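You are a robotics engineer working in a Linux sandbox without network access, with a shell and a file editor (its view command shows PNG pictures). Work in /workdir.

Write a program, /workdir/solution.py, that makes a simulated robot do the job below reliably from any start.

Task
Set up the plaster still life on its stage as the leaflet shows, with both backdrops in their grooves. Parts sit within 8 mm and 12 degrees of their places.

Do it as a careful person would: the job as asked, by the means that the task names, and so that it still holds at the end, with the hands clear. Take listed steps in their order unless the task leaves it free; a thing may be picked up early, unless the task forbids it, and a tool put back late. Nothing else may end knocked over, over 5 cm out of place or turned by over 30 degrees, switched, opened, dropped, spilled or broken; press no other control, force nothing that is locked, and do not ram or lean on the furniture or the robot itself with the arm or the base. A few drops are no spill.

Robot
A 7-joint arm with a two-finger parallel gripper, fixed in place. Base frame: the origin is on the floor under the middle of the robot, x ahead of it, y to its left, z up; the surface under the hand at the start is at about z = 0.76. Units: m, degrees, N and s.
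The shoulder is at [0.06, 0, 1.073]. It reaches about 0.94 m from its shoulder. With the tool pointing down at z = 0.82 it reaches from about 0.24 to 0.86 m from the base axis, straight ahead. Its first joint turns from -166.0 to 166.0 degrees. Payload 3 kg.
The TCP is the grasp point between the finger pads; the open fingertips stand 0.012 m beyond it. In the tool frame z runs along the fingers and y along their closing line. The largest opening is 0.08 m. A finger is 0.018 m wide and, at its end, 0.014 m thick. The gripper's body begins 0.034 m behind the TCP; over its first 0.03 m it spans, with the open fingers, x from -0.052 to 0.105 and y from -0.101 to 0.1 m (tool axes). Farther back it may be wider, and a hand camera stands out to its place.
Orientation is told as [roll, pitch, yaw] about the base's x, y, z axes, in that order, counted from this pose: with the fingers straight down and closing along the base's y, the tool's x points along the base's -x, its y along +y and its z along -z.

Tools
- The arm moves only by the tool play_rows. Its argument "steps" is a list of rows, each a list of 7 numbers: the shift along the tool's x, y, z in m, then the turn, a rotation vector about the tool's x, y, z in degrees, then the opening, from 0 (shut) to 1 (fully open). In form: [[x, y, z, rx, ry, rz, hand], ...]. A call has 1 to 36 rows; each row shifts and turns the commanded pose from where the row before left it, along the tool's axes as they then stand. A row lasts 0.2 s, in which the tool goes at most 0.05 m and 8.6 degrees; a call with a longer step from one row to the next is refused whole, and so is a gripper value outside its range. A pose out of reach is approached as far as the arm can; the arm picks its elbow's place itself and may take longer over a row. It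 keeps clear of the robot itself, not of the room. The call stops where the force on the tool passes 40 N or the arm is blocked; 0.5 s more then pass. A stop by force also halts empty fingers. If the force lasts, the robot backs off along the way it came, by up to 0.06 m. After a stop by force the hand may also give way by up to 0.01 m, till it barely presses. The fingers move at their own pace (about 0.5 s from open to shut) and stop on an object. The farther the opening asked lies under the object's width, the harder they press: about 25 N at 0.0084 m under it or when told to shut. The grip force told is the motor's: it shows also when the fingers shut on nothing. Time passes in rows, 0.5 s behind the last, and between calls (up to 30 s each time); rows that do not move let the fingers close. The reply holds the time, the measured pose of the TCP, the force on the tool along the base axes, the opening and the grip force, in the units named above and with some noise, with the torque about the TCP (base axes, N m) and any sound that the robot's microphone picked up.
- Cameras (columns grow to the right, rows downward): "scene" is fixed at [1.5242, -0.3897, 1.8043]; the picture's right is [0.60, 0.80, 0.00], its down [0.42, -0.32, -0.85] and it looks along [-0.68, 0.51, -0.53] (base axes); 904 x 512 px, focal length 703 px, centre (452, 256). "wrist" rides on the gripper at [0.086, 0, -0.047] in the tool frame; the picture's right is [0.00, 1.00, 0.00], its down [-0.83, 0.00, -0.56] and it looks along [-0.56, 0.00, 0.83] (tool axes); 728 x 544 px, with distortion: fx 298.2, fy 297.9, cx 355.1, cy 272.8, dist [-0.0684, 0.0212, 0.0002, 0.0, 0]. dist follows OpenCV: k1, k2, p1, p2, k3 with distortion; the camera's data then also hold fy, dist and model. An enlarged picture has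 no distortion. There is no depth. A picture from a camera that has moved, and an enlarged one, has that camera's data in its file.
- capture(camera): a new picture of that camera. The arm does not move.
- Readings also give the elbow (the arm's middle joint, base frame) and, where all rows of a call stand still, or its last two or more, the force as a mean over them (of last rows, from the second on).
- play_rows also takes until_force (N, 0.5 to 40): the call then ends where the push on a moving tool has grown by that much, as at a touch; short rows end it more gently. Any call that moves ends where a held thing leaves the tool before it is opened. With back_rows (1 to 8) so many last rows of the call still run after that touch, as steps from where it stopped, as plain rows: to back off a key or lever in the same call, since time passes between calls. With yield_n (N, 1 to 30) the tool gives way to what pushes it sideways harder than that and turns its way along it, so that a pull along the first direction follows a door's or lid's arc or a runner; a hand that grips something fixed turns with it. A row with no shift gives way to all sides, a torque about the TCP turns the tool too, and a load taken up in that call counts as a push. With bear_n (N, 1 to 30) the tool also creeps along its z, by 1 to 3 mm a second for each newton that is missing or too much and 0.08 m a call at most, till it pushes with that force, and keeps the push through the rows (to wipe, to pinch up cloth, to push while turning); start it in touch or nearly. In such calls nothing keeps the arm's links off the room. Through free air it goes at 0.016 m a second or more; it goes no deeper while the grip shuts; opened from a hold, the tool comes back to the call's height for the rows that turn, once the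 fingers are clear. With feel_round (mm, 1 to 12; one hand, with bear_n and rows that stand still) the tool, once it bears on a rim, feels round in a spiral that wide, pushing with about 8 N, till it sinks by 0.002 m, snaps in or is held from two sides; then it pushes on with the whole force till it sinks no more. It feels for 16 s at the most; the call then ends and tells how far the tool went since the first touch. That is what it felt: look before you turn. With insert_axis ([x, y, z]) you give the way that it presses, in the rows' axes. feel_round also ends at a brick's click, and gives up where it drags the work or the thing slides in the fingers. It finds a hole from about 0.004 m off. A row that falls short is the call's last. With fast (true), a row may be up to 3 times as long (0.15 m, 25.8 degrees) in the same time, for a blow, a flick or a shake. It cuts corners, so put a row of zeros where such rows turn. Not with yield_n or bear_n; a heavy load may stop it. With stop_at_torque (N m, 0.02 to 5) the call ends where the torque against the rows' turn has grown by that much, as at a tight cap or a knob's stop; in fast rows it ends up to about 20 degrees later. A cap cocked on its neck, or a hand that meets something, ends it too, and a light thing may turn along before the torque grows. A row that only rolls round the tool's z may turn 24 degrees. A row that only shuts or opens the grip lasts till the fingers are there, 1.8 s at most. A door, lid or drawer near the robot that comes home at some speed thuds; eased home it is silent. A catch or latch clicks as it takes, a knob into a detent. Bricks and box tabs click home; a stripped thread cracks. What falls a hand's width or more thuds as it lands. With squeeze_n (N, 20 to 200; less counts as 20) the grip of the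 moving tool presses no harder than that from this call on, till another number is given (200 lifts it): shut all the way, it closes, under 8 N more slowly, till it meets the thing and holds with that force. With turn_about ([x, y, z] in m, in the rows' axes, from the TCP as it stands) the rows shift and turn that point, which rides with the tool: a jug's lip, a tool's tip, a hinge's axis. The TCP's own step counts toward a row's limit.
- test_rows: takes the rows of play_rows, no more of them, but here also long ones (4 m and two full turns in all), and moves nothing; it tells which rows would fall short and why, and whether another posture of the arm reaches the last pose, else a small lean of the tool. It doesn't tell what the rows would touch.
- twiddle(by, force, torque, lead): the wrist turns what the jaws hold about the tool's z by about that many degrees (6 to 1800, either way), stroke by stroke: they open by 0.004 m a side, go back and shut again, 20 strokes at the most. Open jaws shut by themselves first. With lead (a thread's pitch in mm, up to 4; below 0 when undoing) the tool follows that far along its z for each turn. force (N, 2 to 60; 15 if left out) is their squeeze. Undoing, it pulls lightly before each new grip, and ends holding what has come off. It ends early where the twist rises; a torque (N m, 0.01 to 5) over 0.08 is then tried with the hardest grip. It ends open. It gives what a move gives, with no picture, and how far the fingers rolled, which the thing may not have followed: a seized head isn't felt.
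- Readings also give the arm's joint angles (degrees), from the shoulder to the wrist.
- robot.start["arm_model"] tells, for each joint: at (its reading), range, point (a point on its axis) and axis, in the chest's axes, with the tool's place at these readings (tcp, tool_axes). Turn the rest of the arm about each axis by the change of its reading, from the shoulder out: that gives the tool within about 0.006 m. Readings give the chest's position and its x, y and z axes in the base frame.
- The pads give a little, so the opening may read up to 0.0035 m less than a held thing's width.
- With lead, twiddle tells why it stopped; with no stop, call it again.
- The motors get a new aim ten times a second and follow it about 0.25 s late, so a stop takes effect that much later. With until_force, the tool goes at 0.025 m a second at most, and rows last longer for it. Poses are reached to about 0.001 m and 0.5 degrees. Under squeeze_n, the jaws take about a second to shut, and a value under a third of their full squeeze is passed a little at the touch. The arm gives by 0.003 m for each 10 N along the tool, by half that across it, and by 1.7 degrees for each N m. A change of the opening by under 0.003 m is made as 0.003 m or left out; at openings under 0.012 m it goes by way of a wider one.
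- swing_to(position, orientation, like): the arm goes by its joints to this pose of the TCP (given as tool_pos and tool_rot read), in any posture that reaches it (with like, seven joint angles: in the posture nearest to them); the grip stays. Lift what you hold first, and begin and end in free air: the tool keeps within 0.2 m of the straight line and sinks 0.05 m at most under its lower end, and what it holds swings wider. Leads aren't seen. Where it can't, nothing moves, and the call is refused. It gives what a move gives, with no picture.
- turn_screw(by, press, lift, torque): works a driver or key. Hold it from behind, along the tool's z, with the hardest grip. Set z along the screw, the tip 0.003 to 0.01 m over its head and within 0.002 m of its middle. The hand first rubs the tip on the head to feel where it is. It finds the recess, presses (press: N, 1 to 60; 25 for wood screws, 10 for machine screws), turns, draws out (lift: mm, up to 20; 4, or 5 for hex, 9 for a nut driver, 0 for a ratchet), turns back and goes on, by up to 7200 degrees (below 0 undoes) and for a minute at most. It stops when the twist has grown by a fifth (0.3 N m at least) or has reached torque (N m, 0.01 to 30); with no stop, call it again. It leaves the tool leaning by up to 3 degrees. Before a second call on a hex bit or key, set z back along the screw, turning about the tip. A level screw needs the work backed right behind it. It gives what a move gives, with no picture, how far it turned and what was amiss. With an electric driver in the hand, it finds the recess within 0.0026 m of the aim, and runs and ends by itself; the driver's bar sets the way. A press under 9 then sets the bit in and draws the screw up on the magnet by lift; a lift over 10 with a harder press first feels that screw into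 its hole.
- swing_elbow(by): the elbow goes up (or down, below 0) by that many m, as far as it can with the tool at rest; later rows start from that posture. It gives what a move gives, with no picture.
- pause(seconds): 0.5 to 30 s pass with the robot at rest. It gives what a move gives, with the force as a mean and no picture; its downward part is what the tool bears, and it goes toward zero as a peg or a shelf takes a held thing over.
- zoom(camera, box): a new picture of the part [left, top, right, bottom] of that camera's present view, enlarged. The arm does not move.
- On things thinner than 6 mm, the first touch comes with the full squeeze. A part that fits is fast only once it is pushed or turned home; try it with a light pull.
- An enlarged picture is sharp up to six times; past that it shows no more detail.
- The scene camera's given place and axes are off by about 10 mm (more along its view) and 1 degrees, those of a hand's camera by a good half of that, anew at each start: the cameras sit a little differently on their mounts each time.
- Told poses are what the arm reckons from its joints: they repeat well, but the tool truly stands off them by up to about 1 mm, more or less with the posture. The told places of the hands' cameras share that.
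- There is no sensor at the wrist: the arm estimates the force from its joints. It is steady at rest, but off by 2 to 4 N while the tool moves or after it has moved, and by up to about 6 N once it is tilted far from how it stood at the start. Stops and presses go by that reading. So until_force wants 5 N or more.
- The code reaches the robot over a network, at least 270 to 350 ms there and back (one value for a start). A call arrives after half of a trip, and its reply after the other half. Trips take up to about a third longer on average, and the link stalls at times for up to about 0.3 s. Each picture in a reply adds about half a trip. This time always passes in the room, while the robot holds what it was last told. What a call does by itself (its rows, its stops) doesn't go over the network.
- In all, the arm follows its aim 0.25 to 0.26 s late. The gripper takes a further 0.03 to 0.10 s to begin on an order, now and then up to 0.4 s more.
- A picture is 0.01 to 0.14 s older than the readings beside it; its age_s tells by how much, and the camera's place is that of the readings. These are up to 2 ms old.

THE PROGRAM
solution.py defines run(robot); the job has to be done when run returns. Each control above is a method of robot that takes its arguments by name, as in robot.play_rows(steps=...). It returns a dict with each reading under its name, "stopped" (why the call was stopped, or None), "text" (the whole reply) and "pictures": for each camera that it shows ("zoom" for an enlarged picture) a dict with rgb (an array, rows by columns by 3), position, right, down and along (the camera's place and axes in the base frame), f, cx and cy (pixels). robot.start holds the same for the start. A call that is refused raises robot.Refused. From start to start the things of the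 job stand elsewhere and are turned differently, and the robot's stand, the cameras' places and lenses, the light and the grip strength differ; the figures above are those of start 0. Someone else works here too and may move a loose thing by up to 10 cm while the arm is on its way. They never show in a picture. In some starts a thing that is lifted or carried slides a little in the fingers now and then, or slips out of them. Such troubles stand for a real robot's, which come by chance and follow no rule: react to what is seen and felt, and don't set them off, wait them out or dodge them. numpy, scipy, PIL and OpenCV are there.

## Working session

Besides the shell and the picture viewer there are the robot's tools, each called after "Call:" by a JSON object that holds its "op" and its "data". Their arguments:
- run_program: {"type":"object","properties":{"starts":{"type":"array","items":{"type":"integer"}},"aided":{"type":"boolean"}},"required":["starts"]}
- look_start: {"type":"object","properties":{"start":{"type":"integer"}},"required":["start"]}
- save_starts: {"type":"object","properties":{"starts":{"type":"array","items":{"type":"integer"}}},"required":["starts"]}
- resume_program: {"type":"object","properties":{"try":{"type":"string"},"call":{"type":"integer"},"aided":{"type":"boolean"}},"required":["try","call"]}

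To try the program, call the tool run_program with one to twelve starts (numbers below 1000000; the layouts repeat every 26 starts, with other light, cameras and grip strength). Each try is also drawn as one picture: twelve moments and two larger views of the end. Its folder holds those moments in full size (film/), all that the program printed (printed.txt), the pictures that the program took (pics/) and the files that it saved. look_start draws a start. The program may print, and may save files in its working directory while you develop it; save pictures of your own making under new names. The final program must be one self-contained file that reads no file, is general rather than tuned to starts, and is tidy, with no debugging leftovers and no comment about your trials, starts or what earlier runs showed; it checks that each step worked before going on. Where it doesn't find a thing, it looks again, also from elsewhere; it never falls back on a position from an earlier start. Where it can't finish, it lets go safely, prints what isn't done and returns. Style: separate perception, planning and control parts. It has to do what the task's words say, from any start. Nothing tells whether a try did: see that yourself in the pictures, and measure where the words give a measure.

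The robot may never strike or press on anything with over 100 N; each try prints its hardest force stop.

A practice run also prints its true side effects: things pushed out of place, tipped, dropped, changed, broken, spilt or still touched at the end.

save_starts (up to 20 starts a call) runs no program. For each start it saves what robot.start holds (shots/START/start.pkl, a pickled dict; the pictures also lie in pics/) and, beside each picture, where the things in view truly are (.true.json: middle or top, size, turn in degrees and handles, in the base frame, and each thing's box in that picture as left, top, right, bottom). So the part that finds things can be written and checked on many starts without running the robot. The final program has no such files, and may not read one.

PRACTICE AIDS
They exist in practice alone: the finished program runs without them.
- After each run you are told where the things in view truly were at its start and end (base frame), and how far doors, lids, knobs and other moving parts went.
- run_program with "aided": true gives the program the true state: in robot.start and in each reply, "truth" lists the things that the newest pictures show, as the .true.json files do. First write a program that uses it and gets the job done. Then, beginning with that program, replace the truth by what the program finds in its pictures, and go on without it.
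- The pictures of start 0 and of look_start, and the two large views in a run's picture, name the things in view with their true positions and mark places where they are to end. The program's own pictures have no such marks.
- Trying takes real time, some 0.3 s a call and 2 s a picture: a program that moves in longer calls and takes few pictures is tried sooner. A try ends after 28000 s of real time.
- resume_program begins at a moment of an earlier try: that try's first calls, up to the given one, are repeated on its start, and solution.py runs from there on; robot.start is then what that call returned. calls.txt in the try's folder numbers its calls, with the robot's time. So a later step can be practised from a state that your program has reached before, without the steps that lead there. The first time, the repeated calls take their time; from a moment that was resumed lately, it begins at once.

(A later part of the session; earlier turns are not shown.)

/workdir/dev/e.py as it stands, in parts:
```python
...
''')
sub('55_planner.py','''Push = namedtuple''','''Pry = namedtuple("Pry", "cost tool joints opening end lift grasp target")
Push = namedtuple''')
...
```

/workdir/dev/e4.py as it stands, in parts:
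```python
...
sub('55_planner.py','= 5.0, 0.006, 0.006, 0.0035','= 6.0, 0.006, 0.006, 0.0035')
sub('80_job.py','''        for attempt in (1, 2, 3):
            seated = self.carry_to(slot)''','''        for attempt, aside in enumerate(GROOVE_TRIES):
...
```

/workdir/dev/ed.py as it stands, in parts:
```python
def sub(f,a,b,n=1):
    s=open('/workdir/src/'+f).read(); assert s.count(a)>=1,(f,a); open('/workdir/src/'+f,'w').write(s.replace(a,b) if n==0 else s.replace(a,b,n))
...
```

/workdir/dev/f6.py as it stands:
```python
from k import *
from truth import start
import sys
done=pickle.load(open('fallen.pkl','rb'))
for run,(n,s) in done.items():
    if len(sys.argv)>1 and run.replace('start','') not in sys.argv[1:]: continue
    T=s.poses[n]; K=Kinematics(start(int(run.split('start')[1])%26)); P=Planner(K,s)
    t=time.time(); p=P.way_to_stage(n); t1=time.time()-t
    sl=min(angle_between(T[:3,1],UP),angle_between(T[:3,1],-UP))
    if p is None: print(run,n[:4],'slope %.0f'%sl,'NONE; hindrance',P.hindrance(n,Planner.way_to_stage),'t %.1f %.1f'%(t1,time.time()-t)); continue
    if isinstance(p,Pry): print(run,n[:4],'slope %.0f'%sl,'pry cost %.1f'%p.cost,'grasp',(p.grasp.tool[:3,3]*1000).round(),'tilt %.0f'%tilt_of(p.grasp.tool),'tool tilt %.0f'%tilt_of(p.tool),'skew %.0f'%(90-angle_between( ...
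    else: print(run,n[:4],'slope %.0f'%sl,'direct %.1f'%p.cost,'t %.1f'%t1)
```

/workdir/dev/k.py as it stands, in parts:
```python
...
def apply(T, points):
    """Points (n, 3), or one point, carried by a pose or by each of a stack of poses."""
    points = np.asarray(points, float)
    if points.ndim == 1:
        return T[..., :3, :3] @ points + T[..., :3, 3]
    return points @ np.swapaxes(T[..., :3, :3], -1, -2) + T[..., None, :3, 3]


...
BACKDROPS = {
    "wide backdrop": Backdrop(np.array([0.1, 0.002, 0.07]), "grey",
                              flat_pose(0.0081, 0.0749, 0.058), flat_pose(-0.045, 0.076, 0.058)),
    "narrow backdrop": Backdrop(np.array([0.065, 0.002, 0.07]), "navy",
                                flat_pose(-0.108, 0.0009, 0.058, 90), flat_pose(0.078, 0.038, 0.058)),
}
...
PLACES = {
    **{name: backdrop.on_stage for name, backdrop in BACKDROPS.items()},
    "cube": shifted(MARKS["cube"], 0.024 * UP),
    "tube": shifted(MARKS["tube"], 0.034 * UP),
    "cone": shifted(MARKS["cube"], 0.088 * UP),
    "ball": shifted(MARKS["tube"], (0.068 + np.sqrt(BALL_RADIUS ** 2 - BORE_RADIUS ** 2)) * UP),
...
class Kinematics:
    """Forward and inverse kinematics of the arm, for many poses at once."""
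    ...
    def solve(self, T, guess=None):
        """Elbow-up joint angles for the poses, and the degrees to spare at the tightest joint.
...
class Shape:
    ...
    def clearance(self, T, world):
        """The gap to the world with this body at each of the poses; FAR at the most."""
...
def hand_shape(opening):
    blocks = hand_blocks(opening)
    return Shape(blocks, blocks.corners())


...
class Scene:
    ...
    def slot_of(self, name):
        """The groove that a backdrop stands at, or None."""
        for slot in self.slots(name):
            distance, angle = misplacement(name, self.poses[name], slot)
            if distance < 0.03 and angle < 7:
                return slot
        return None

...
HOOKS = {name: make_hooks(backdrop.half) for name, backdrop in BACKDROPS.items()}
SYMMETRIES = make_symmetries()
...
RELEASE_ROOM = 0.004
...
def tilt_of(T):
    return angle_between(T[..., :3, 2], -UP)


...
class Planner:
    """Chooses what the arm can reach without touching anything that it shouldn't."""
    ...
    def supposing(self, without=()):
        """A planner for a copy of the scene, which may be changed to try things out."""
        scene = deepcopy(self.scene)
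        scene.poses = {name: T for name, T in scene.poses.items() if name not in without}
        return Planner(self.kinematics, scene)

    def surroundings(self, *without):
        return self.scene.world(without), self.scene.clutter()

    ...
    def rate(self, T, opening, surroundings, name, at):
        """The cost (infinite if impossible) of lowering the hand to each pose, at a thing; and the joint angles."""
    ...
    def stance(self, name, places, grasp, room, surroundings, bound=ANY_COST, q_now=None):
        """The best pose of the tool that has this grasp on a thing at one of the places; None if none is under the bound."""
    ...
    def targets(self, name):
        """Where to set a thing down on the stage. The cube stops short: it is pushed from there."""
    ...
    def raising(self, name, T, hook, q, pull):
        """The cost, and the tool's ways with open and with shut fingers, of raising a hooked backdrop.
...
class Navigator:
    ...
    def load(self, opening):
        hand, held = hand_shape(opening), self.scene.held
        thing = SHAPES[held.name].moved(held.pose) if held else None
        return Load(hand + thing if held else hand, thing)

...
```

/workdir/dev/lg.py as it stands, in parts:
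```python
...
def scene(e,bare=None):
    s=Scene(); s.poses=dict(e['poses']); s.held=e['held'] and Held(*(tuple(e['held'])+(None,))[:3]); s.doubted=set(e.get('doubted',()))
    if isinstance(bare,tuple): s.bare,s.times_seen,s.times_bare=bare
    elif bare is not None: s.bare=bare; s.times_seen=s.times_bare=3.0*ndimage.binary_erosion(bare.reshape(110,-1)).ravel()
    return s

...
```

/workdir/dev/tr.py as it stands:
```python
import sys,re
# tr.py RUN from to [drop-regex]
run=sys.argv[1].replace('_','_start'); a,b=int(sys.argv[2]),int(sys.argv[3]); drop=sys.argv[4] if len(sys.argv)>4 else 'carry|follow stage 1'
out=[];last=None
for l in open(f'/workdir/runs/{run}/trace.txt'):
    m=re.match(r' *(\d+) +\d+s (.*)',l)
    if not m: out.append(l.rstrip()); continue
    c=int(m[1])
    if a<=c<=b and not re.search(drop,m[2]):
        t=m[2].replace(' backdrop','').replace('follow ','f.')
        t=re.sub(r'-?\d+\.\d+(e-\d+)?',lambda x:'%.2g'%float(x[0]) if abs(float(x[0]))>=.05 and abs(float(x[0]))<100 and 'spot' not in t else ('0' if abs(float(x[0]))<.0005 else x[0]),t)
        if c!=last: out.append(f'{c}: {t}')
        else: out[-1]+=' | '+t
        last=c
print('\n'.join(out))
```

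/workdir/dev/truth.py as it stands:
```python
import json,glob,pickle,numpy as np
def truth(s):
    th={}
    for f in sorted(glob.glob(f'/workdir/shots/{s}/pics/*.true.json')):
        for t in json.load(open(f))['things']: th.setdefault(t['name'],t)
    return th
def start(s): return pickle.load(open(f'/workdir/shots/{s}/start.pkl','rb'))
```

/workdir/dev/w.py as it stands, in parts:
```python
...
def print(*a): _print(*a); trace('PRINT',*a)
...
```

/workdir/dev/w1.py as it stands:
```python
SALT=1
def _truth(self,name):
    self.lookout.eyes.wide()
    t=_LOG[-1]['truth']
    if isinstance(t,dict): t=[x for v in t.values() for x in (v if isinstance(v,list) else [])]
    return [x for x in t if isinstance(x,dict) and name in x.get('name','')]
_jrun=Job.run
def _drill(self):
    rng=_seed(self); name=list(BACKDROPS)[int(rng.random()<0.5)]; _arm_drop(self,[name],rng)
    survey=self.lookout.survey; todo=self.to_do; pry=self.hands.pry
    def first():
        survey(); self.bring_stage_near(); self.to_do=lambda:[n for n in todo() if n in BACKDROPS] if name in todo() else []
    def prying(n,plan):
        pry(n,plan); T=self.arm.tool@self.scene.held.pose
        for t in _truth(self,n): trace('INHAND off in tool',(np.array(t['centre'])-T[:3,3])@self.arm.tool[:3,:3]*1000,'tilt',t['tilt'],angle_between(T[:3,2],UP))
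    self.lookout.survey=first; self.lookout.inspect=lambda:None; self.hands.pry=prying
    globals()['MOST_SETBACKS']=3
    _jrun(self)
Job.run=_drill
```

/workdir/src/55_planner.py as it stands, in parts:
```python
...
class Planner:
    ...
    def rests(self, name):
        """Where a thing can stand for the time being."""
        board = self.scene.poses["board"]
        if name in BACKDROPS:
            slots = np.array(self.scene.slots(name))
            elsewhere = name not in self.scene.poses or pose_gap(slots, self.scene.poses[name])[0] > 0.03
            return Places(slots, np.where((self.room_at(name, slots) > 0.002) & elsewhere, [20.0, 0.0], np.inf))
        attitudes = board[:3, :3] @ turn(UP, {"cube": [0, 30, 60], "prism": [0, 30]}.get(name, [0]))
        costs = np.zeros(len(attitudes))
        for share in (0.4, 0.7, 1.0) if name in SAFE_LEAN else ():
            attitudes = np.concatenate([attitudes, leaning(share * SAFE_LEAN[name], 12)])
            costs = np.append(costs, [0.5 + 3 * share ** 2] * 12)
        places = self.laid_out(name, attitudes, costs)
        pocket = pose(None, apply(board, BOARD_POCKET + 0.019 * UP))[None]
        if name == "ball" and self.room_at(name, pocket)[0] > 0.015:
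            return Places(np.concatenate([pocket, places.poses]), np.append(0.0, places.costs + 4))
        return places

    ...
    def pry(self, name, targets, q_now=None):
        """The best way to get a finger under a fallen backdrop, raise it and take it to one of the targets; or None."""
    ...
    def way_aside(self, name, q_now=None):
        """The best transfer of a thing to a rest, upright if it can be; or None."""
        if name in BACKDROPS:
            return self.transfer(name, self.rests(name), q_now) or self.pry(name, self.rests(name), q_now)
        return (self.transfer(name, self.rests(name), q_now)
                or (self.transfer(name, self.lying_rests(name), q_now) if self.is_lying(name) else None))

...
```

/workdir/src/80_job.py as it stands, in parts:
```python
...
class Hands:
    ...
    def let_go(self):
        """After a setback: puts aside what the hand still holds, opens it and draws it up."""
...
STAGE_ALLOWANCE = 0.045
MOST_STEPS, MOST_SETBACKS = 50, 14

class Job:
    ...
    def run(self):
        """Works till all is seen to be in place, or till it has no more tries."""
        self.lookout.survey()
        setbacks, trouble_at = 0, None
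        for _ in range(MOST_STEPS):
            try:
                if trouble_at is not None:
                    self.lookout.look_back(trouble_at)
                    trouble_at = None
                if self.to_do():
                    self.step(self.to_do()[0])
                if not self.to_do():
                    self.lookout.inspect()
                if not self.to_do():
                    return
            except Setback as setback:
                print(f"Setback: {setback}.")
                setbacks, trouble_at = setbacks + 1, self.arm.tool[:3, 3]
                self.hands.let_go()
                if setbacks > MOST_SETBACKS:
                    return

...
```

```bash
cd /workdir/dev; cat > f7.py <<'E'
from k import *
from truth import start
import sys,collections
done=pickle.load(open('fallen.pkl','rb'))
for run,(n,s) in done.items():
    if run.replace('start','') not in sys.argv[1:]: continue
    K=Kinematics(start(int(run.split('start')[1])%26)); P=Planner(K,s).supposing(without=[x for x in PLACES if x!=n]); s=P.scene
    around=P.surroundings(n); C=collections.Counter(); print(run)
    for si,T in enumerate(s.poses[n]@SYMMETRIES[n]):
        hs=[h for h in HOOKS[n] if h.side*T[2,1]>0]
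        for op in {h.opening for h in hs}:
            hk=[h for h in hs if h.opening==op]; S=T@[h.start for h in hk]; E=T@[h.tool for h in hk]
            hand=hand_shape(op); ok1=tilt_of(S)<68
            ok2=ok1&(hand.clearance(S,around[0])>0.0025)&(hand.clearance(E,around[0])>0.001)
            cost,q=P.rate(S,op,around,n,T)
            for h,a,b,c,St,qq in zip(hk,ok1,ok2,cost,S,q):
                if not b: continue
                key=tuple((apply(T,h.grasp.tool[:3,3])[:2]*100/4).round().astype(int)*4)
                sp=K.solve(St[None])[1][0]
                if not np.isfinite(c): C[key,'reach' if sp<6 else 'way in']+=1; continue
                w=min((P.raising(n,T,h,qq,p)[0] for p in (0,0.04,0.08)))
                C[key,'raise' if not np.isfinite(w) else 'place' if not P.stance(n,P.targets(n),h.grasp,RELEASE_ROOM,around) else 'OK']+=1
    print('  ',sorted((tuple(map(int,k[0])),k[1],v) for k,v in C.items()))
E
python f7.py 027_1 027_55 027_61 024_54 024_53 027_5
```

```text
024_start53
   [((56, 76), 'reach', 6)]
024_start54
   [((-16, 76), 'OK', 5), ((-16, 76), 'place', 5), ((-16, 76), 'reach', 22), ((-16, 80), 'place', 10), ((-16, 80), 'reach', 28), ((-16, 84), 'reach', 64), ((-12, 76), 'reach', 6), ((-12, 80), 'reach', 13), ((-12, 84), 'reach', 25), ((4, 76), 'place', 2), ((4, 76), 'reach', 2), ((4, 80), 'place', 1)]
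027_start1
   [((4, 72), 'place', 24), ((4, 72), 'reach', 1), ((4, 76), 'place', 6), ((4, 76), 'reach', 2)]
027_start5
   [((72, 64), 'reach', 26), ((76, 64), 'reach', 40), ((76, 68), 'reach', 4)]
027_start55
   [((40, 76), 'reach', 4)]
027_start61
   []
```

```bash
cd /workdir/dev; python - <<'E'
from ed import *
sub('55_planner.py','''        if name in BACKDROPS:
            return direct or self.pry(name, targets, q_now)
        if direct and''','''        if name in BACKDROPS:
            fallen = self.scene.slot_of(name) is None
            return direct or (self.pry(name, targets, q_now) or self.way_aside(name, q_now) if fallen else None)
        if direct and''')
sub('80_job.py','MOST_STEPS, MOST_SETBACKS = 50, 14','MOST_STEPS, MOST_SETBACKS, MOST_REPEATS = 40, 14, 4')
sub('80_job.py','setbacks, trouble_at = 0, None','setbacks, trouble_at = [], None')
sub('80_job.py','''                setbacks, trouble_at = setbacks + 1, self.arm.tool[:3, 3]
                self.hands.let_go()
                if setbacks > MOST_SETBACKS:
''','''                setbacks.append(str(setback))
                trouble_at = self.arm.tool[:3, 3]
                self.hands.let_go()
                if len(setbacks) > MOST_SETBACKS or setbacks.count(setbacks[-1]) > MOST_REPEATS:
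''')
E
sh mk.sh; python f6.py 027_1 024_54 027_19 027_55; sed -i 's/^SALT=1/SALT=1; CAP=650/' w1.py; cat wrap.py wrap_drop.py w1.py > w.py; sh x.sh w.py
```

```text
024_start54 wide slope 20 NONE; hindrance prism t 3.1 7.0
027_start1 wide slope 11 pry cost 14.3 grasp [102.   0. -14.] tilt 62 tool tilt 34 skew 62 open 0.052000000000000005 t 4.6
027_start19 narr slope 25 NONE; hindrance wide backdrop t 1.6 3.2
027_start55 wide slope 33 NONE; hindrance None t 1.7 3.3
```

Call:
{"op": "run_program", "data": {"starts": [1,14,19,52,53,54,55,56,59,60,62,64], "aided": true}}

```text
start 1: the program ran to its end; ended at 437 s after 138 calls; force stops 0; side effects: none; picture: runs/030_start1/film.png
truly, at the start (base frame, m): still-life stage middle [0.523, 0.591, 0.769], turned -146.0 degrees; wide backdrop middle [0.144, 0.664, 0.834], turned -3.0 degrees; narrow backdrop middle [0.265, 0.62, 0.834], turned -3.0 degrees; plaster cube middle [0.135, 0.464, 0.791], turned 93.0 degrees; plaster tube middle [-0.047, 0.582, 0.78], turned 92.0 degrees; plaster cone middle [-0.053, 0.525, 0.771], turned 28.0 degrees; plaster ball middle [0.251, 0.525, 0.798], turned -122.0 degrees; plaster prism middle [0.105, 0.545, 0.802], turned 128.0 degrees
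truly, at the end (base frame, m): still-life stage middle [0.503, 0.569, 0.769], turned -148.0 degrees; wide backdrop middle [0.153, 0.679, 0.778], turned 0.0 degrees; narrow backdrop middle [0.594, 0.626, 0.836], turned -57.0 degrees; plaster cube middle [0.135, 0.464, 0.791], turned 92.0 degrees; plaster tube middle [-0.047, 0.582, 0.78], turned 92.0 degrees; plaster cone middle [-0.053, 0.525, 0.771], turned 28.0 degrees; plaster ball middle [0.251, 0.524, 0.798], turned -123.0 degrees; plaster prism middle [0.106, 0.545, 0.802], turned 128.0 degrees; still-life leaflet middle [0.268, 0.84, 0.893], turned 0.0 degrees; cast board middle [0.185, 0.584, 0.768], turned -3.0 degrees
truly, parts that move: sharpener crank turns from 0 (shut) to 360 (open) degrees: 0 at the start, 0 to 0 on the way, 0 at the end; plain ear cup turns from 0 (shut) to 95 (open) degrees: 0 at the start, 0 to 0 on the way, 0 at the end; eraser case lid turns from 0 (shut) to 120 (open) degrees: -0 at the start, -0 to -0 on the way, -0 at the end; keyed ear cup turns from 0 (shut) to 95 (open) degrees: 0 at the start, 0 to 0 on the way, 0 at the end; headphones power key slides from 0 (shut) to 1 (open) mm: -0 at the start, -0 to -0 on the way, -0 at the end
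Setback: the arm was stopped: dropped by the drill.
Setback: the wide backdrop slipped out of the fingers.
Setback: there is no way to move the wide backdrop.
Setback: there is no way to move the wide backdrop.
Not done: wide backdrop.

start 14: the program ran to its end; ended at 256 s after 86 calls; force stops 0; side effects: none; picture: runs/030_start14/film.png
truly, at the start (base frame, m): still-life stage middle [0.511, 0.542, 0.769], turned -177.0 degrees; wide backdrop middle [0.098, 0.606, 0.834], turned 2.0 degrees; narrow backdrop middle [0.222, 0.572, 0.834], turned 2.0 degrees; plaster cube middle [0.215, 0.444, 0.8], turned -94.0 degrees; plaster tube middle [0.123, 0.452, 0.81], turned 109.0 degrees; plaster cone middle [0.19, 0.514, 0.816], turned -168.0 degrees; plaster ball middle [0.259, 0.521, 0.798], turned 27.0 degrees; plaster prism middle [0.281, 0.624, 0.802], turned -120.0 degrees; cast board middle [0.145, 0.531, 0.768], turned 2.0 degrees
truly, at the end (base frame, m): still-life stage middle [0.508, 0.542, 0.769], turned -177.0 degrees; wide backdrop middle [0.503, 0.467, 0.836], turned 2.0 degrees; narrow backdrop middle [0.222, 0.571, 0.834], turned 2.0 degrees; plaster cube middle [0.215, 0.444, 0.8], turned -94.0 degrees; plaster tube middle [0.123, 0.451, 0.81], turned 109.0 degrees; plaster cone middle [0.19, 0.513, 0.816], turned -168.0 degrees; plaster ball middle [0.259, 0.521, 0.798], turned 27.0 degrees; plaster prism middle [0.281, 0.624, 0.802], turned -120.0 degrees; still-life leaflet middle [0.268, 0.79, 0.893], turned 0.0 degrees; cast board middle [0.145, 0.531, 0.768], turned 2.0 degrees; eraser case lid middle [0.52, 0.897, 0.787], turned to -0.0 degrees (shut 0.0, open 120.0); eraser case middle [0.52,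 0.9, 0.773], turned 0.0 degrees
truly, parts that move: sharpener crank turns from 0 (shut) to 360 (open) degrees: 0 at the start, 0 to 0 on the way, 0 at the end; eraser case lid turns from 0 (shut) to 120 (open) degrees: -0 at the start, -0 to -0 on the way, -0 at the end
Setback: the arm was stopped: dropped by the drill.
The still life is set up.

start 19: the program ran to its end; ended at 386 s after 137 calls; force stops 0; side effects: none; picture: runs/030_start19/film.png
truly, at the start (base frame, m): still-life stage middle [0.653, 0.541, 0.769], turned 14.0 degrees; wide backdrop middle [0.219, 0.644, 0.834], turned 2.0 degrees; narrow backdrop middle [0.343, 0.609, 0.834], turned 2.0 degrees; plaster cube middle [0.227, 0.579, 0.8], turned -102.0 degrees; plaster tube middle [0.148, 0.578, 0.81], turned 2.0 degrees; plaster cone middle [0.207, 0.4, 0.771], turned 12.0 degrees; plaster ball middle [0.134, 0.402, 0.782], turned 8.0 degrees; plaster prism middle [0.302, 0.487, 0.802], turned 20.0 degrees; cast board middle [0.266, 0.569, 0.768], turned 2.0 degrees
truly, at the end (base frame, m): still-life stage middle [0.63, 0.52, 0.769], turned 16.0 degrees; wide backdrop middle [0.617, 0.593, 0.836], turned 16.0 degrees; narrow backdrop middle [0.526, 0.491, 0.836], turned -75.0 degrees; plaster cube middle [0.227, 0.578, 0.8], turned -102.0 degrees; plaster tube middle [0.148, 0.577, 0.81], turned 1.0 degrees; plaster cone middle [0.207, 0.4, 0.771], turned 12.0 degrees; plaster ball middle [0.134, 0.402, 0.782], turned 8.0 degrees; plaster prism middle [0.302, 0.486, 0.802], turned 20.0 degrees; cast board middle [0.267, 0.568, 0.768], turned 2.0 degrees
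truly, parts that move: plain ear cup turns from 0 (shut) to 95 (open) degrees: 0 at the start, 0 to 0 on the way, 0 at the end; sharpener crank turns from 0 (shut) to 360 (open) degrees: 0 at the start, 0 to 0 on the way, 0 at the end; eraser case lid turns from 0 (shut) to 120 (open) degrees: -0 at the start, -0 to -0 on the way, -0 at the end; keyed ear cup turns from 0 (shut) to 95 (open) degrees: 0 at the start, 0 to 0 on the way, 0 at the end; headphones power key slides from 0 (shut) to 1 (open) mm: -0 at the start, -0 to -0 on the way, -0 at the end
Setback: the arm was stopped: dropped by the drill.
The still life is set up.

start 52: the program ran to its end; ended at 364 s after 125 calls; force stops 0; side effects: none; picture: runs/030_start52/film.png
truly, at the start (base frame, m): still-life stage middle [0.625, 0.501, 0.769], turned -75.0 degrees; wide backdrop middle [0.122, 0.567, 0.834], turned 6.0 degrees; narrow backdrop middle [0.248, 0.542, 0.834], turned 6.0 degrees; plaster cube middle [0.175, 0.434, 0.8], turned -19.0 degrees; plaster tube middle [0.017, 0.511, 0.81], turned 66.0 degrees; plaster cone middle [-0.044, 0.396, 0.771], turned 87.0 degrees; plaster ball middle [0.267, 0.448, 0.798], turned 104.0 degrees; plaster prism middle [0.139, 0.511, 0.802], turned -5.0 degrees
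truly, at the end (base frame, m): still-life stage middle [0.62, 0.497, 0.769], turned -75.0 degrees; wide backdrop middle [0.693, 0.51, 0.836], turned 105.0 degrees; narrow backdrop middle [0.592, 0.599, 0.836], turned 15.0 degrees; plaster cube middle [0.175, 0.434, 0.8], turned -19.0 degrees; plaster tube middle [0.017, 0.511, 0.81], turned 66.0 degrees; plaster cone middle [-0.044, 0.396, 0.771], turned 87.0 degrees; plaster prism middle [0.139, 0.511, 0.802], turned -5.0 degrees; still-life leaflet middle [0.268, 0.74, 0.893], turned 0.0 degrees; cast board middle [0.175, 0.496, 0.768], turned 6.0 degrees; folding headphones middle [0.788, 0.768, 0.784], turned 0.0 degrees
truly, parts that move: plain ear cup turns from 0 (shut) to 95 (open) degrees: 0 at the start, 0 to 0 on the way, 0 at the end; sharpener crank turns from 0 (shut) to 360 (open) degrees: 0 at the start, 0 to 0 on the way, 0 at the end; keyed ear cup turns from 0 (shut) to 95 (open) degrees: 0 at the start, 0 to 0 on the way, 0 at the end; eraser case lid turns from 0 (shut) to 120 (open) degrees: -0 at the start, -0 to -0 on the way, -0 at the end; headphones power key slides from 0 (shut) to 1 (open) mm: -0 at the start, -0 to -0 on the way, -0 at the end
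Setback: the arm was stopped: dropped by the drill.
The still life is set up.

start 53: the program ran to its end; ended at 408 s after 123 calls; force stops 0; side effects: none; picture: runs/030_start53/film.png
truly, at the start (base frame, m): still-life stage middle [0.523, 0.591, 0.769], turned -146.0 degrees; wide backdrop middle [0.144, 0.664, 0.834], turned -3.0 degrees; narrow backdrop middle [0.265, 0.62, 0.834], turned -3.0 degrees; plaster cube middle [0.135, 0.464, 0.791], turned 93.0 degrees; plaster tube middle [-0.047, 0.582, 0.78], turned 92.0 degrees; plaster cone middle [-0.053, 0.525, 0.771], turned 28.0 degrees; plaster ball middle [0.251, 0.525, 0.798], turned -122.0 degrees; plaster prism middle [0.105, 0.545, 0.802], turned 128.0 degrees; cast board middle [0.185, 0.585, 0.768], turned -3.0 degrees
truly, at the end (base frame, m): still-life stage middle [0.502, 0.569, 0.769], turned -147.0 degrees; wide backdrop middle [0.473, 0.48, 0.78], turned 39.0 degrees; narrow backdrop middle [0.265, 0.62, 0.834], turned -3.0 degrees; plaster cube middle [0.135, 0.464, 0.791], turned 93.0 degrees; plaster ball middle [0.251, 0.525, 0.798], turned -122.0 degrees; plaster prism middle [0.105, 0.545, 0.802], turned 128.0 degrees; cast board middle [0.185, 0.585, 0.768], turned -3.0 degrees
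truly, parts that move: sharpener crank turns from 0 (shut) to 360 (open) degrees: 0 at the start, 0 to 0 on the way, 0 at the end; plain ear cup turns from 0 (shut) to 95 (open) degrees: 0 at the start, 0 to 0 on the way, 0 at the end; eraser case lid turns from 0 (shut) to 120 (open) degrees: -0 at the start, -0 to -0 on the way, -0 at the end; keyed ear cup turns from 0 (shut) to 95 (open) degrees: 0 at the start, 0 to 0 on the way, 0 at the end
Setback: the arm was stopped: dropped by the drill.
Setback: the wide backdrop slipped out of the fingers.
Setback: the wide backdrop slipped out of the fingers.
Setback: the wide backdrop slipped out of the fingers.
Not done: wide backdrop, narrow backdrop.

start 54: the program ran to its end; ended at 289 s after 96 calls; force stops 0; side effects: none; picture: runs/030_start54/film.png
truly, at the start (base frame, m): still-life stage middle [0.44, 0.637, 0.769], turned -89.0 degrees; wide backdrop middle [-0.057, 0.733, 0.834], turned -4.0 degrees; narrow backdrop middle [0.063, 0.688, 0.834], turned -4.0 degrees; plaster cube middle [-0.013, 0.533, 0.792], turned -103.0 degrees; plaster tube middle [0.128, 0.736, 0.81], turned 69.0 degrees; plaster cone middle [-0.049, 0.67, 0.816], turned 169.0 degrees; plaster ball middle [0.1, 0.599, 0.795], turned -4.0 degrees; plaster prism middle [-0.156, 0.67, 0.802], turned 96.0 degrees; cast board middle [-0.017, 0.654, 0.768], turned -4.0 degrees
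truly, at the end (base frame, m): still-life stage middle [0.441, 0.635, 0.769], turned -90.0 degrees; wide backdrop middle [0.511, 0.627, 0.836], turned 90.0 degrees; narrow backdrop middle [0.063, 0.687, 0.834], turned -4.0 degrees; plaster cube middle [-0.013, 0.533, 0.792], turned -103.0 degrees; plaster tube middle [0.128, 0.736, 0.81], turned 69.0 degrees; plaster cone middle [-0.049, 0.67, 0.816], turned 169.0 degrees; plaster ball middle [0.1, 0.599, 0.795], turned -4.0 degrees; plaster prism middle [-0.156, 0.67, 0.802], turned 96.0 degrees; plain ear cup middle [0.651, 0.88, 0.801], turned to 0.0 degrees (shut 0.0, open 95.0)
truly, parts that move: sharpener crank turns from 0 (shut) to 360 (open) degrees: 0 at the start, 0 to 0 on the way, 0 at the end; eraser case lid turns from 0 (shut) to 120 (open) degrees: -0 at the start, -0 to -0 on the way, -0 at the end; plain ear cup turns from 0 (shut) to 95 (open) degrees: 0 at the start, 0 to 0 on the way, 0 at the end
Setback: the arm was stopped: dropped by the drill.
The still life is set up.

start 55: the program ran to its end; ended at 232 s after 81 calls; force stops 0; side effects: none; picture: runs/030_start55/film.png
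truly, at the start (base frame, m): still-life stage middle [0.517, 0.643, 0.769], turned 11.0 degrees; wide backdrop middle [0.123, 0.704, 0.834], turned -5.0 degrees; narrow backdrop middle [0.242, 0.656, 0.834], turned -5.0 degrees; plaster cube middle [0.117, 0.575, 0.8], turned -5.0 degrees; plaster tube middle [-0.044, 0.664, 0.78], turned -95.0 degrees; plaster cone middle [0.032, 0.55, 0.816], turned -129.0 degrees; plaster ball middle [0.384, 0.583, 0.782], turned -154.0 degrees; plaster prism middle [0.187, 0.543, 0.802], turned -125.0 degrees; cast board middle [0.161, 0.624, 0.768], turned -5.0 degrees
truly, at the end (base frame, m): still-life stage middle [0.517, 0.642, 0.769], turned 11.0 degrees; wide backdrop middle [0.511, 0.715, 0.836], turned -169.0 degrees; narrow backdrop middle [0.242, 0.655, 0.834], turned -5.0 degrees; plaster cube middle [0.117, 0.575, 0.8], turned -5.0 degrees; plaster tube middle [-0.044, 0.664, 0.78], turned -95.0 degrees; plaster cone middle [0.032, 0.55, 0.816], turned -129.0 degrees; plaster ball middle [0.384, 0.582, 0.782], turned -154.0 degrees; plaster prism middle [0.187, 0.543, 0.802], turned -125.0 degrees; still-life leaflet middle [0.268, 0.89, 0.893], turned 0.0 degrees; cast board middle [0.161, 0.624, 0.768], turned -5.0 degrees; eraser case lid middle [0.52, 0.997, 0.787], turned to -0.0 degrees (shut 0.0, open 120.0); eraser case middle [0.52, 1.0, 0.773], turned 0.0 degrees; white block eraser middle [0.43, 1.125, 0.77], turned 6.0 degrees
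truly, parts that move: sharpener crank turns from 0 (shut) to 360 (open) degrees: 0 at the start, 0 to 0 on the way, 0 at the end; eraser case lid turns from 0 (shut) to 120 (open) degrees: -0 at the start, -0 to -0 on the way, -0 at the end; plain ear cup turns from 0 (shut) to 95 (open) degrees: 0 at the start, 0 to 0 on the way, 0 at the end; keyed ear cup turns from 0 (shut) to 95 (open) degrees: 0 at the start, 0 to 0 on the way, 0 at the end
Setback: the arm was stopped: dropped by the drill.
The still life is set up.

start 56: the program ran to its end; ended at 254 s after 84 calls; force stops 0; side effects: sl tube on the floor; picture: runs/030_start56/film.png
truly, at the start (base frame, m): still-life stage middle [0.404, 0.604, 0.769], turned -173.0 degrees; wide backdrop middle [-0.026, 0.698, 0.834], turned 0.0 degrees; narrow backdrop middle [0.097, 0.66, 0.834], turned 0.0 degrees; plaster cube middle [-0.022, 0.538, 0.8], turned -4.0 degrees; plaster tube middle [0.212, 0.485, 0.78], turned 41.0 degrees; plaster cone middle [0.108, 0.491, 0.805], turned -177.0 degrees; plaster ball middle [0.25, 0.614, 0.782], turned 84.0 degrees; plaster prism middle [-0.198, 0.521, 0.781], turned -71.0 degrees
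truly, at the end (base frame, m): still-life stage middle [0.402, 0.603, 0.769], turned -174.0 degrees; wide backdrop middle [0.403, 0.529, 0.836], turned -174.0 degrees; narrow backdrop middle [0.097, 0.661, 0.834], turned 0.0 degrees; plaster cube middle [-0.021, 0.537, 0.8], turned -4.0 degrees; plaster tube middle [0.169, 0.601, 0.021], turned -173.0 degrees; plaster cone middle [0.108, 0.491, 0.805], turned -177.0 degrees; plaster ball middle [0.259, 0.574, 0.782], turned -59.0 degrees; plaster prism middle [-0.198, 0.521, 0.781], turned -71.0 degrees
truly, parts that move: plain ear cup turns from 0 (shut) to 95 (open) degrees: 0 at the start, 0 to 0 on the way, 0 at the end; sharpener crank turns from 0 (shut) to 360 (open) degrees: 0 at the start, 0 to 0 on the way, 0 at the end; eraser case lid turns from 0 (shut) to 120 (open) degrees: -0 at the start, -0 to -0 on the way, -0 at the end
Setback: the arm was stopped: dropped by the drill.
The still life is set up.

start 59: the program ran to its end; ended at 340 s after 105 calls; force stops 0; side effects: none; picture: runs/030_start59/film.png
truly, at the start (base frame, m): still-life stage middle [0.54, 0.624, 0.769], turned 9.0 degrees; wide backdrop middle [0.124, 0.689, 0.834], turned -4.0 degrees; narrow backdrop middle [0.244, 0.642, 0.834], turned -4.0 degrees; plaster cube middle [0.059, 0.631, 0.8], turned 113.0 degrees; plaster tube middle [0.312, 0.724, 0.796], turned 68.0 degrees; plaster ball middle [0.274, 0.54, 0.798], turned -91.0 degrees; plaster prism middle [0.193, 0.528, 0.802], turned 60.0 degrees; cast board middle [0.163, 0.609, 0.768], turned -4.0 degrees
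truly, at the end (base frame, m): still-life stage middle [0.54, 0.624, 0.769], turned 9.0 degrees; wide backdrop middle [0.412, 0.703, 0.81], turned -1.0 degrees; narrow backdrop middle [0.244, 0.641, 0.834], turned -4.0 degrees; plaster cube middle [0.059, 0.631, 0.8], turned 113.0 degrees; plaster tube middle [0.31, 0.722, 0.796], turned 70.0 degrees; plaster cone middle [0.008, 0.494, 0.806], turned 100.0 degrees; plaster ball middle [0.274, 0.54, 0.798], turned -91.0 degrees; plaster prism middle [0.193, 0.528, 0.802], turned 60.0 degrees; still-life leaflet middle [0.268, 0.84, 0.893], turned 0.0 degrees; cast board middle [0.163, 0.609, 0.768], turned -4.0 degrees
truly, parts that move: eraser case lid turns from 0 (shut) to 120 (open) degrees: -0 at the start, -0 to -0 on the way, -0 at the end; sharpener crank turns from 0 (shut) to 360 (open) degrees: 0 at the start, 0 to 0 on the way, 0 at the end
Setback: the arm was stopped: dropped by the drill.
Setback: the wide backdrop slipped out of the fingers.
Setback: the wide backdrop slipped out of the fingers.
Setback: the wide backdrop slipped out of the fingers.
Not done: wide backdrop, narrow backdrop.

start 60: the program ran to its end; ended at 224 s after 76 calls; force stops 0; side effects: none; picture: runs/030_start60/film.png
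truly, at the start (base frame, m): still-life stage middle [0.711, 0.096, 0.769], turned -51.0 degrees; wide backdrop middle [0.452, 0.48, 0.834], turned -45.0 degrees; narrow backdrop middle [0.512, 0.365, 0.834], turned -45.0 degrees; plaster cube middle [0.408, 0.332, 0.8], turned 116.0 degrees; plaster tube middle [0.385, 0.459, 0.81], turned 152.0 degrees; plaster cone middle [0.26, 0.386, 0.805], turned -167.0 degrees; plaster ball middle [0.489, 0.266, 0.798], turned 150.0 degrees; plaster prism middle [0.434, 0.168, 0.781], turned 136.0 degrees
truly, at the end (base frame, m): still-life stage middle [0.71, 0.098, 0.769], turned -50.0 degrees; wide backdrop middle [0.769, 0.137, 0.836], turned -50.0 degrees; narrow backdrop middle [0.546, 0.388, 0.834], turned -35.0 degrees; plaster cube middle [0.447, 0.336, 0.8], turned 125.0 degrees; plaster tube middle [0.398, 0.447, 0.81], turned 171.0 degrees; plaster cone middle [0.274, 0.376, 0.805], turned 168.0 degrees; plaster ball middle [0.529, 0.292, 0.795], turned -150.0 degrees; plaster prism middle [0.434, 0.168, 0.781], turned 136.0 degrees; cast board middle [0.459, 0.401, 0.768], turned -35.0 degrees; still-life leaflet middle [0.666, 0.522, 0.893], turned -41.0 degrees; eraser case lid middle [0.896, 0.373, 0.787], turned to -0.0 degrees (shut 0.0, open 120.0); eraser case middle [0.898, 0.375, 0.773], turned -45.0 degrees; folding headphones middle [1.029, 0.128, 0.784], turned -45.0 degrees; plain ear cup middle [1.012, 0.091, 0.801], turned to 0.0 degrees (shut 0.0, open 95.0)
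truly, parts that move: plain ear cup turns from 0 (shut) to 95 (open) degrees: 0 at the start, 0 to 0 on the way, 0 at the end; eraser case lid turns from 0 (shut) to 120 (open) degrees: -0 at the start, -0 to -0 on the way, -0 at the end; sharpener crank turns from 0 (shut) to 360 (open) degrees: 0 at the start, 0 to 0 on the way, 0 at the end; keyed ear cup turns from 0 (shut) to 95 (open) degrees: 0 at the start, 0 to 0 on the way, 0 at the end; headphones power key slides from 0 (shut) to 1 (open) mm: -0 at the start, -0 to -0 on the way, -0 at the end
Setback: the arm was stopped: dropped by the drill.
The still life is set up.

start 62: the program ran to its end; ended at 216 s after 81 calls; force stops 0; side effects: none; picture: runs/030_start62/film.png
truly, at the start (base frame, m): still-life stage middle [0.603, 0.556, 0.769], turned -5.0 degrees; wide backdrop middle [0.179, 0.606, 0.834], turned -3.0 degrees; narrow backdrop middle [0.3, 0.562, 0.834], turned -3.0 degrees; plaster cube middle [0.154, 0.444, 0.8], turned 27.0 degrees; plaster tube middle [0.066, 0.565, 0.81], turned 166.0 degrees; plaster cone middle [0.07, 0.469, 0.816], turned 73.0 degrees; plaster ball middle [0.162, 0.555, 0.798], turned 39.0 degrees; plaster prism middle [0.287, 0.502, 0.802], turned -146.0 degrees
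truly, at the end (base frame, m): still-life stage middle [0.601, 0.555, 0.769], turned -4.0 degrees; wide backdrop middle [0.614, 0.632, 0.836], turned -4.0 degrees; narrow backdrop middle [0.3, 0.562, 0.834], turned -3.0 degrees; plaster cube middle [0.154, 0.444, 0.8], turned 27.0 degrees; plaster tube middle [0.066, 0.564, 0.81], turned 166.0 degrees; plaster cone middle [0.07, 0.469, 0.816], turned 73.0 degrees; plaster ball middle [0.162, 0.555, 0.798], turned 39.0 degrees; plaster prism middle [0.287, 0.501, 0.802], turned -146.0 degrees; still-life leaflet middle [0.318, 0.79, 0.893], turned 0.0 degrees; cast board middle [0.22, 0.528, 0.768], turned -3.0 degrees
truly, parts that move: sharpener crank turns from 0 (shut) to 360 (open) degrees: 0 at the start, 0 to 0 on the way, 0 at the end; plain ear cup turns from 0 (shut) to 95 (open) degrees: 0 at the start, 0 to 0 on the way, 0 at the end; keyed ear cup turns from 0 (shut) to 95 (open) degrees: 0 at the start, 0 to 0 on the way, 0 at the end; headphones power key slides from 0 (shut) to 1 (open) mm: -0 at the start, -0 to -0 on the way, -0 at the end
Setback: the arm was stopped: dropped by the drill.
The still life is set up.

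start 64: the program ran to its end; ended at 369 s after 128 calls; force stops 0; side effects: none; picture: runs/030_start64/film.png
truly, at the start (base frame, m): still-life stage middle [0.767, 0.114, 0.769], turned -43.0 degrees; wide backdrop middle [0.471, 0.503, 0.834], turned -46.0 degrees; narrow backdrop middle [0.529, 0.388, 0.834], turned -46.0 degrees; plaster cube middle [0.398, 0.416, 0.8], turned 79.0 degrees; plaster tube middle [0.348, 0.529, 0.81], turned -11.0 degrees; plaster cone middle [0.29, 0.4, 0.805], turned -40.0 degrees; plaster ball middle [0.476, 0.283, 0.798], turned 8.0 degrees; plaster prism middle [0.447, 0.359, 0.802], turned -46.0 degrees; cast board middle [0.447, 0.417, 0.768], turned -46.0 degrees
truly, at the end (base frame, m): still-life stage middle [0.766, 0.115, 0.769], turned -43.0 degrees; wide backdrop middle [0.82, 0.163, 0.836], turned -43.0 degrees; narrow backdrop middle [0.531, 0.356, 0.834], turned -50.0 degrees; plaster cube middle [0.399, 0.393, 0.8], turned 74.0 degrees; plaster tube middle [0.358, 0.51, 0.81], turned -15.0 degrees; plaster cone middle [0.285, 0.393, 0.805], turned -45.0 degrees; plaster ball middle [0.47, 0.258, 0.798], turned 4.0 degrees; plaster prism middle [0.444, 0.333, 0.802], turned -50.0 degrees; still-life leaflet middle [0.678, 0.511, 0.893], turned -45.0 degrees; eraser case lid middle [0.932, 0.408, 0.787], turned to -0.0 degrees (shut 0.0, open 120.0); eraser case middle [0.933, 0.41, 0.773], turned -45.0 degrees; folding headphones middle [1.065, 0.163, 0.784], turned -45.0 degrees; headphones power key middle [1.09, 0.186, 0.831], slid to -0.0 (shut 0.0, open 0.001); white block eraser middle [0.958, 0.562, 0.77], turned -39.0 degrees; plain ear cup middle [1.048, 0.126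, 0.801], turned to 0.0 degrees (shut 0.0, open 95.0); keyed ear cup middle [1.097, 0.207, 0.8], turned to 0.0 degrees (shut 0.0, open 95.0)
truly, parts that move: plain ear cup turns from 0 (shut) to 95 (open) degrees: 0 at the start, 0 to 0 on the way, 0 at the end; sharpener crank turns from 0 (shut) to 360 (open) degrees: 0 at the start, 0 to 0 on the way, 0 at the end; eraser case lid turns from 0 (shut) to 120 (open) degrees: -0 at the start, -0 to -0 on the way, -0 at the end; keyed ear cup turns from 0 (shut) to 95 (open) degrees: 0 at the start, 0 to 0 on the way, 0 at the end; headphones power key slides from 0 (shut) to 1 (open) mm: -0 at the start, -0 to -0 on the way, -0 at the end
Setback: the arm was stopped: dropped by the drill.
The still life is set up.
```

```bash
cd /workdir; for s in 1 14 19 52 53 54 55 56 59 60 62 64; do echo == $s; grep -A300 "DROP" runs/030_start$s/trace.txt | grep "DROP\|plan\|hook\|pried\|INHAND\|PRINT\|placed\|hindr\|CAP\|STOP\|Error" | sed 's/ backdrop//g' | cut -c1-130 | head -24; done
```

```text
== 1
  57  200s DROP wide 6 35 [0.08,0.667,1.015]
  59  203s PRINT Setback: the arm was stopped: dropped by the drill.
  72  235s plan wide False 15.8 [101.8,0.,-14.1] 62 Pry 34.3 0
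  78  266s hook 0 [-1.4,-0.3,2.1]
  79  274s pried 0 [-0.7,-0.9,1.6]
  79  274s PRINT Setback: the wide slipped out of the fingers.
  92  306s hindrance wide narrow
  96  325s plan narrow True 24.1 [-36.8,0.,52.] 30 Transfer 30 0
 124  402s placed narrow (1.92e-16,0)
 128  411s hindrance wide None
 128  411s PRINT Setback: there is no way to move the wide.
 138  436s hindrance wide None
 138  436s PRINT Setback: there is no way to move the wide.
 138  436s PRINT Not done: wide.
== 14
  42  128s DROP wide 11 34 [0.042,0.601,1.074]
  44  131s PRINT Setback: the arm was stopped: dropped by the drill.
  57  161s plan wide True 11.2 [97.4,0.,43.6] 62 Pry 31.1 0
  63  189s hook 0.0103 [2.4,-0.4,2.2]
  64  197s pried 0.0038 [0.,1.7,-2.1]
  65  197s INHAND off in tool [13.6,-1.1,-8.7] tilt 55 57.2
  86  255s placed wide (1.24e-16,4.83e-06)
  86  255s PRINT The still life is set up.
== 19
  93  270s DROP narrow 22 25 [0.511,0.488,0.974]
  95  273s PRINT Setback: the arm was stopped: dropped by the drill.
 108  302s plan narrow True 6.63 [54.4,0.,9.4] 62 Pry 27.9 0
 113  321s hook 0.0036 [1.1,2.3,1.9]
 114  325s pried 0.0036 [-0.8,1.3,-1.1]
 115  325s INHAND off in tool [-0.9,-0.3,2.5] tilt 90 89.7
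 137  385s placed narrow (5.55e-17,3.62e-06)
 137  385s PRINT The still life is set up.
== 52
  84  244s DROP narrow 8 25 [0.27,0.547,0.975]
  86  248s PRINT Setback: the arm was stopped: dropped by the drill.
  99  284s plan narrow True 4.72 [-27.6,0.,59.1] 25 Pry 39.8 0
 104  304s hook 0.0115 [3.4,2.5,4.]
 105  311s pried 0.0036 [3.3,2.,-2.1]
 106  311s INHAND off in tool [0.482,0.384,-1.322] tilt 59 57.5
 125  363s placed narrow (1.11e-16,4e-06)
 125  363s PRINT The still life is set up.
== 53
  59  211s DROP wide 29 35 [0.39,0.513,1.075]
  61  213s PRINT Setback: the arm was stopped: dropped by the drill.
  74  246s plan wide True 11.1 [84.,0.,72.] 0 Pry 27.1 0
  80  268s hook 0 [1.8,-1.3,0.5]
  81  274s pried 0 [1.1,-1.2,0.8]
  81  274s PRINT Setback: the wide slipped out of the fingers.
  94  311s plan wide True 11 [84.,0.,72.] 0 Pry 27 0
 100  333s hook 0 [1.3,-1.4,1.]
 101  339s pried 0 [1.6,-1.3,0.8]
 101  339s PRINT Setback: the wide slipped out of the fingers.
 114  375s plan wide True 11.4 [84.,0.,72.] 0 Pry 27.1 0
 120  397s hook 0 [1.7,-1.4,0.3]
 121  403s pried 0 [1.3,-1.8,-0.6]
 121  403s PRINT Setback: the wide slipped out of the fingers.
 123  408s PRINT Not done: wide, narrow.
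== 54
  53  175s DROP wide 10 38 [0.01,0.731,1.014]
  55  178s PRINT Setback: the arm was stopped: dropped by the drill.
  68  209s plan wide True 2.66 [-84.,0.,52.] 20 Transfer 24.2 0
  96  289s placed wide (1.57e-16,0)
  96  289s PRINT The still life is set up.
== 55
  37  120s DROP wide 15 27 [0.237,0.706,0.986]
  39  123s PRINT Setback: the arm was stopped: dropped by the drill.
  52  154s plan wide True 1.99 [-63.,0.,52.] 20 Transfer 40 0
  81  231s placed wide (1.11e-16,0)
  81  231s PRINT The still life is set up.
== 56
  37  118s DROP wide 26 36 [0.177,0.586,1.073]
  39  121s PRINT Setback: the arm was stopped: dropped by the drill.
  56  170s plan wide True 6.11 [94.,0.,59.6] 30 Pry 49.4 0
  61  192s hook 0.0114 [-1.6,-0.3,1.6]
  63  201s pried 0.0038 [-1.2,0.1,-2.]
  64  201s INHAND off in tool [2.9,-0.1,-1.2] tilt 119 61.4
  84  253s placed wide (3.19e-16,7.04e-06)
  84  253s PRINT The still life is set up.
== 59
  37  115s DROP wide 20 28 [0.335,0.691,0.986]
  39  118s PRINT Setback: the arm was stopped: dropped by the drill.
  52  148s plan wide True 11.4 [97.4,0.,68.5] 60 Pry 29.1 0
  58  174s hook 0 [-1.1,0.4,0.6]
  60  183s pried 0 [-1.2,-0.4,0.6]
  60  183s PRINT Setback: the wide slipped out of the fingers.
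  73  217s plan wide False 17.8 [101.8,0.,45.9] 62 Pry 32.5 0
  80  250s hook 0 [-2.,0.,1.1]
  81  258s pried 0 [-1.4,-0.1,0.6]
  81  258s PRINT Setback: the wide slipped out of the fingers.
  94  291s plan wide False 14.3 [97.4,0.,43.6] 62 Pry 28.7 0
 101  326s hook 0 [-1.8,0.1,0.8]
 103  336s pried 0 [-2.,0.,0.9]
 103  336s PRINT Setback: the wide slipped out of the fingers.
 105  340s PRINT Not done: wide, narrow.
== 60
  35  112s DROP wide 4 31 [0.406,0.523,0.967]
  37  115s PRINT Setback: the arm was stopped: dropped by the drill.
  50  146s plan wide True 4.05 [94.,0.,59.6] 30 Pry 21.3 0
  55  167s hook 0.0124 [-2.9,-1.6,3.2]
  56  175s pried 0.0038 [1.7,1.3,1.3]
  57  175s INHAND off in tool [-2.2,-3.4,-6.5] tilt 5 9.27
  76  223s placed wide (1.11e-16,3.19e-06)
  76  223s PRINT The still life is set up.
== 62
  38  117s DROP wide 7 30 [0.143,0.61,0.985]
  40  120s PRINT Setback: the arm was stopped: dropped by the drill.
  53  148s plan wide True 1.38 [63.,0.,52.] 20 Transfer 23.4 0
  81  216s placed wide (0,2.96e-06)
  81  216s PRINT The still life is set up.
== 64
  37  114s DROP wide 7 32 [0.449,0.527,0.973]
  39  117s PRINT Setback: the arm was stopped: dropped by the drill.
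  52  149s plan wide False 11.3 [97.4,0.,13.6] 62 Pry 26.2 0
  58  179s hook 0.0039 [0.6,0.2,1.4]
  60  188s pried 0.0039 [0.7,3.7,-3.8]
  61  188s INHAND off in tool [11.1,-2.2,-15.9] tilt 27 42.7
  96  284s placed wide (5.55e-17,1.71e-06)
 100  296s plan wide True 0.225 [63.,0.,43.] 0 Transfer 0 0
 128  368s placed wide (1.67e-16,0)
 128  368s PRINT The still life is set up.
```

```bash
cd /workdir; sed -n '74,84p' runs/030_start53/calls.txt | cut -c1-400; grep -n "^7[5-9] \|^8[01] " runs/030_start53/joints.txt; cd dev; python tr.py 030_53 70 96; python tr.py 030_60 35 76 | cut -c1-300
```

```text
74 246.4 s zoom
75 249.4 s play_rows
76 253.4 s play_rows
77 256.8 s play_rows
78 264.8 s play_rows
79 266.4 s play_rows
80 268.0 s play_rows
81 274.2 s play_rows
82 275.8 s play_rows
83 278.6 s play_rows
84 280.4 s play_rows
50:75 [54, 6, -6, 115, 8, 63, 47] [0.4192, 0.4296, 1.0446]
51:76 [31, 40, 2, 97, 36, 46, -19] [0.6027, 0.4154, 0.845]
52:77 [33, 46, 3, 94, 39, 41, -20] [0.59, 0.4408, 0.7904]
53:78 [36, 40, 3, 95, 36, 46, -13] [0.5717, 0.4767, 0.8601]
54:79 [36, 39, 3, 94, 36, 46, -12] [0.5705, 0.4809, 0.87]
55:80 [36, 39, 3, 94, 36, 46, -12] [0.5705, 0.4808, 0.8698]
56:81 [39, 33, 2, 92, 32, 52, -4] [0.5566, 0.5118, 0.9477]
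70: f.stage 3 1.5 [0.23,0.2,0.] 0.086 | f.board 3 2.1 [-0.22,-0.17,0.] 0.066 | f.wide 3 0 [-7.7,-0.6,6.7] 11 | seat narrow [0.81,0.56,0.6,0.57] [-0.31,0.43,0.] | f.narrow 3 2.3 [0.,0.,0.] 0 | seat wide [0.056,0.12,0.066,0.16] [0.1,-3.8,12.] | loose wide (0.16,0.55) ([0.48,0.47,0.78],0.39) | f.ball 3 1.9 [-0.76,0.3,-0.17] 0 | STEP wide
74: f.stage 2 2.5 [-0.26,0.26,0.] 0.0346 | f.wide 2 2 [-0.15,0.062,0.52] 0.55 | plan wide True 11 [84.,0.,72.] 0 Pry 27 0
80: hook 0 [1.8,-1.3,0.5]
81: pried 0 [1.1,-1.2,0.8] | PRINT Setback: the wide slipped out of the fingers.
90: f.stage 3 1.3 [-0.019,-0.37,0.] 0.0447 | f.board 3 2.1 [-0.32,0.22,0.] 0.074 | f.wide 3 0.53 [5.1,-14,-1.2] 6.3 | seat narrow [0.77,0.65,0.48,0.53] [-0.57,0.63,0.] | f.narrow 3 2.2 [-0.,-0.,0.] 0 | seat wide [0.079,0.1,0.072,0.1] [3.,2.1,6.] | loose wide (0.1,0.55) ([0.48,0.47,0.78],0.4) | f.ball 3 1.8 [0.36,-0.16,1.1] 0 | STEP wide
94: f.stage 2 2.4 [0.15,0.46,0.] 0.053 | f.wide 2 2 [-0.48,0.61,0.078] 1.3 | plan wide True 11 [84.,0.,72.] 0 Pry 27 0
35: DROP wide 4 31 [0.41,0.52,0.97]
37: PRINT Setback: the arm was stopped: dropped by the drill.
46: f.stage 3 1.9 [1.1,0.93,0.] 0.23 | f.board 3 1.3 [0.83,0.52,0.] 0.37 | seat wide [0.046,0.091,0.052,0.099] [-0.3,-3.2,12.] | f.wide 3 0.071 [-10,4.3,0.] 0.36 | seat narrow [0.65,0.41,0.33,0.42] [0.063,-0.53,0.] | f.narrow 3 1.9 [-0.,0.,0.] 0 | seat wide [0.046,0.091,0.052,0.099] [-0.3,-3.2,12.] 
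50: f.board 2 1.8 [0.041,-0.4,0.] 0.14 | f.wide 2 1.6 [-0.078,-0.44,0.24] 0.34 | f.cube 2 1.6 [-0.24,-0.52,-0.1] 0.77 | f.tube 2 1.8 [-0.62,-0.23,-0.029] 0.49 | plan wide True 4 [94.,0.,60] 30 Pry 21 0
55: hook 0.0124 [-2.9,-1.6,3.2]
56: pried 0.0038 [1.7,1.3,1.3]
57: INHAND off in tool [-2.2,-3.4,-6.5] tilt 5 9.3
63: beside 15 True
67: dip 0.098 -5.6 [-0.8,-2.4,2.4]
69: down [-0.66,0.11,0.12] [-1.2,-3.3,4.5]
76: f.stage 2 2.2 [0.068,1.3,0.] 0.53 | seat wide [0.73,0.33,0.33,0.36] [-0.7,-3.1,0.] | f.wide 2 2.1 [-0.,0.,0.] 0 | placed wide (0,0) | PRINT The still life is set up. | real 339 cpu 36
```

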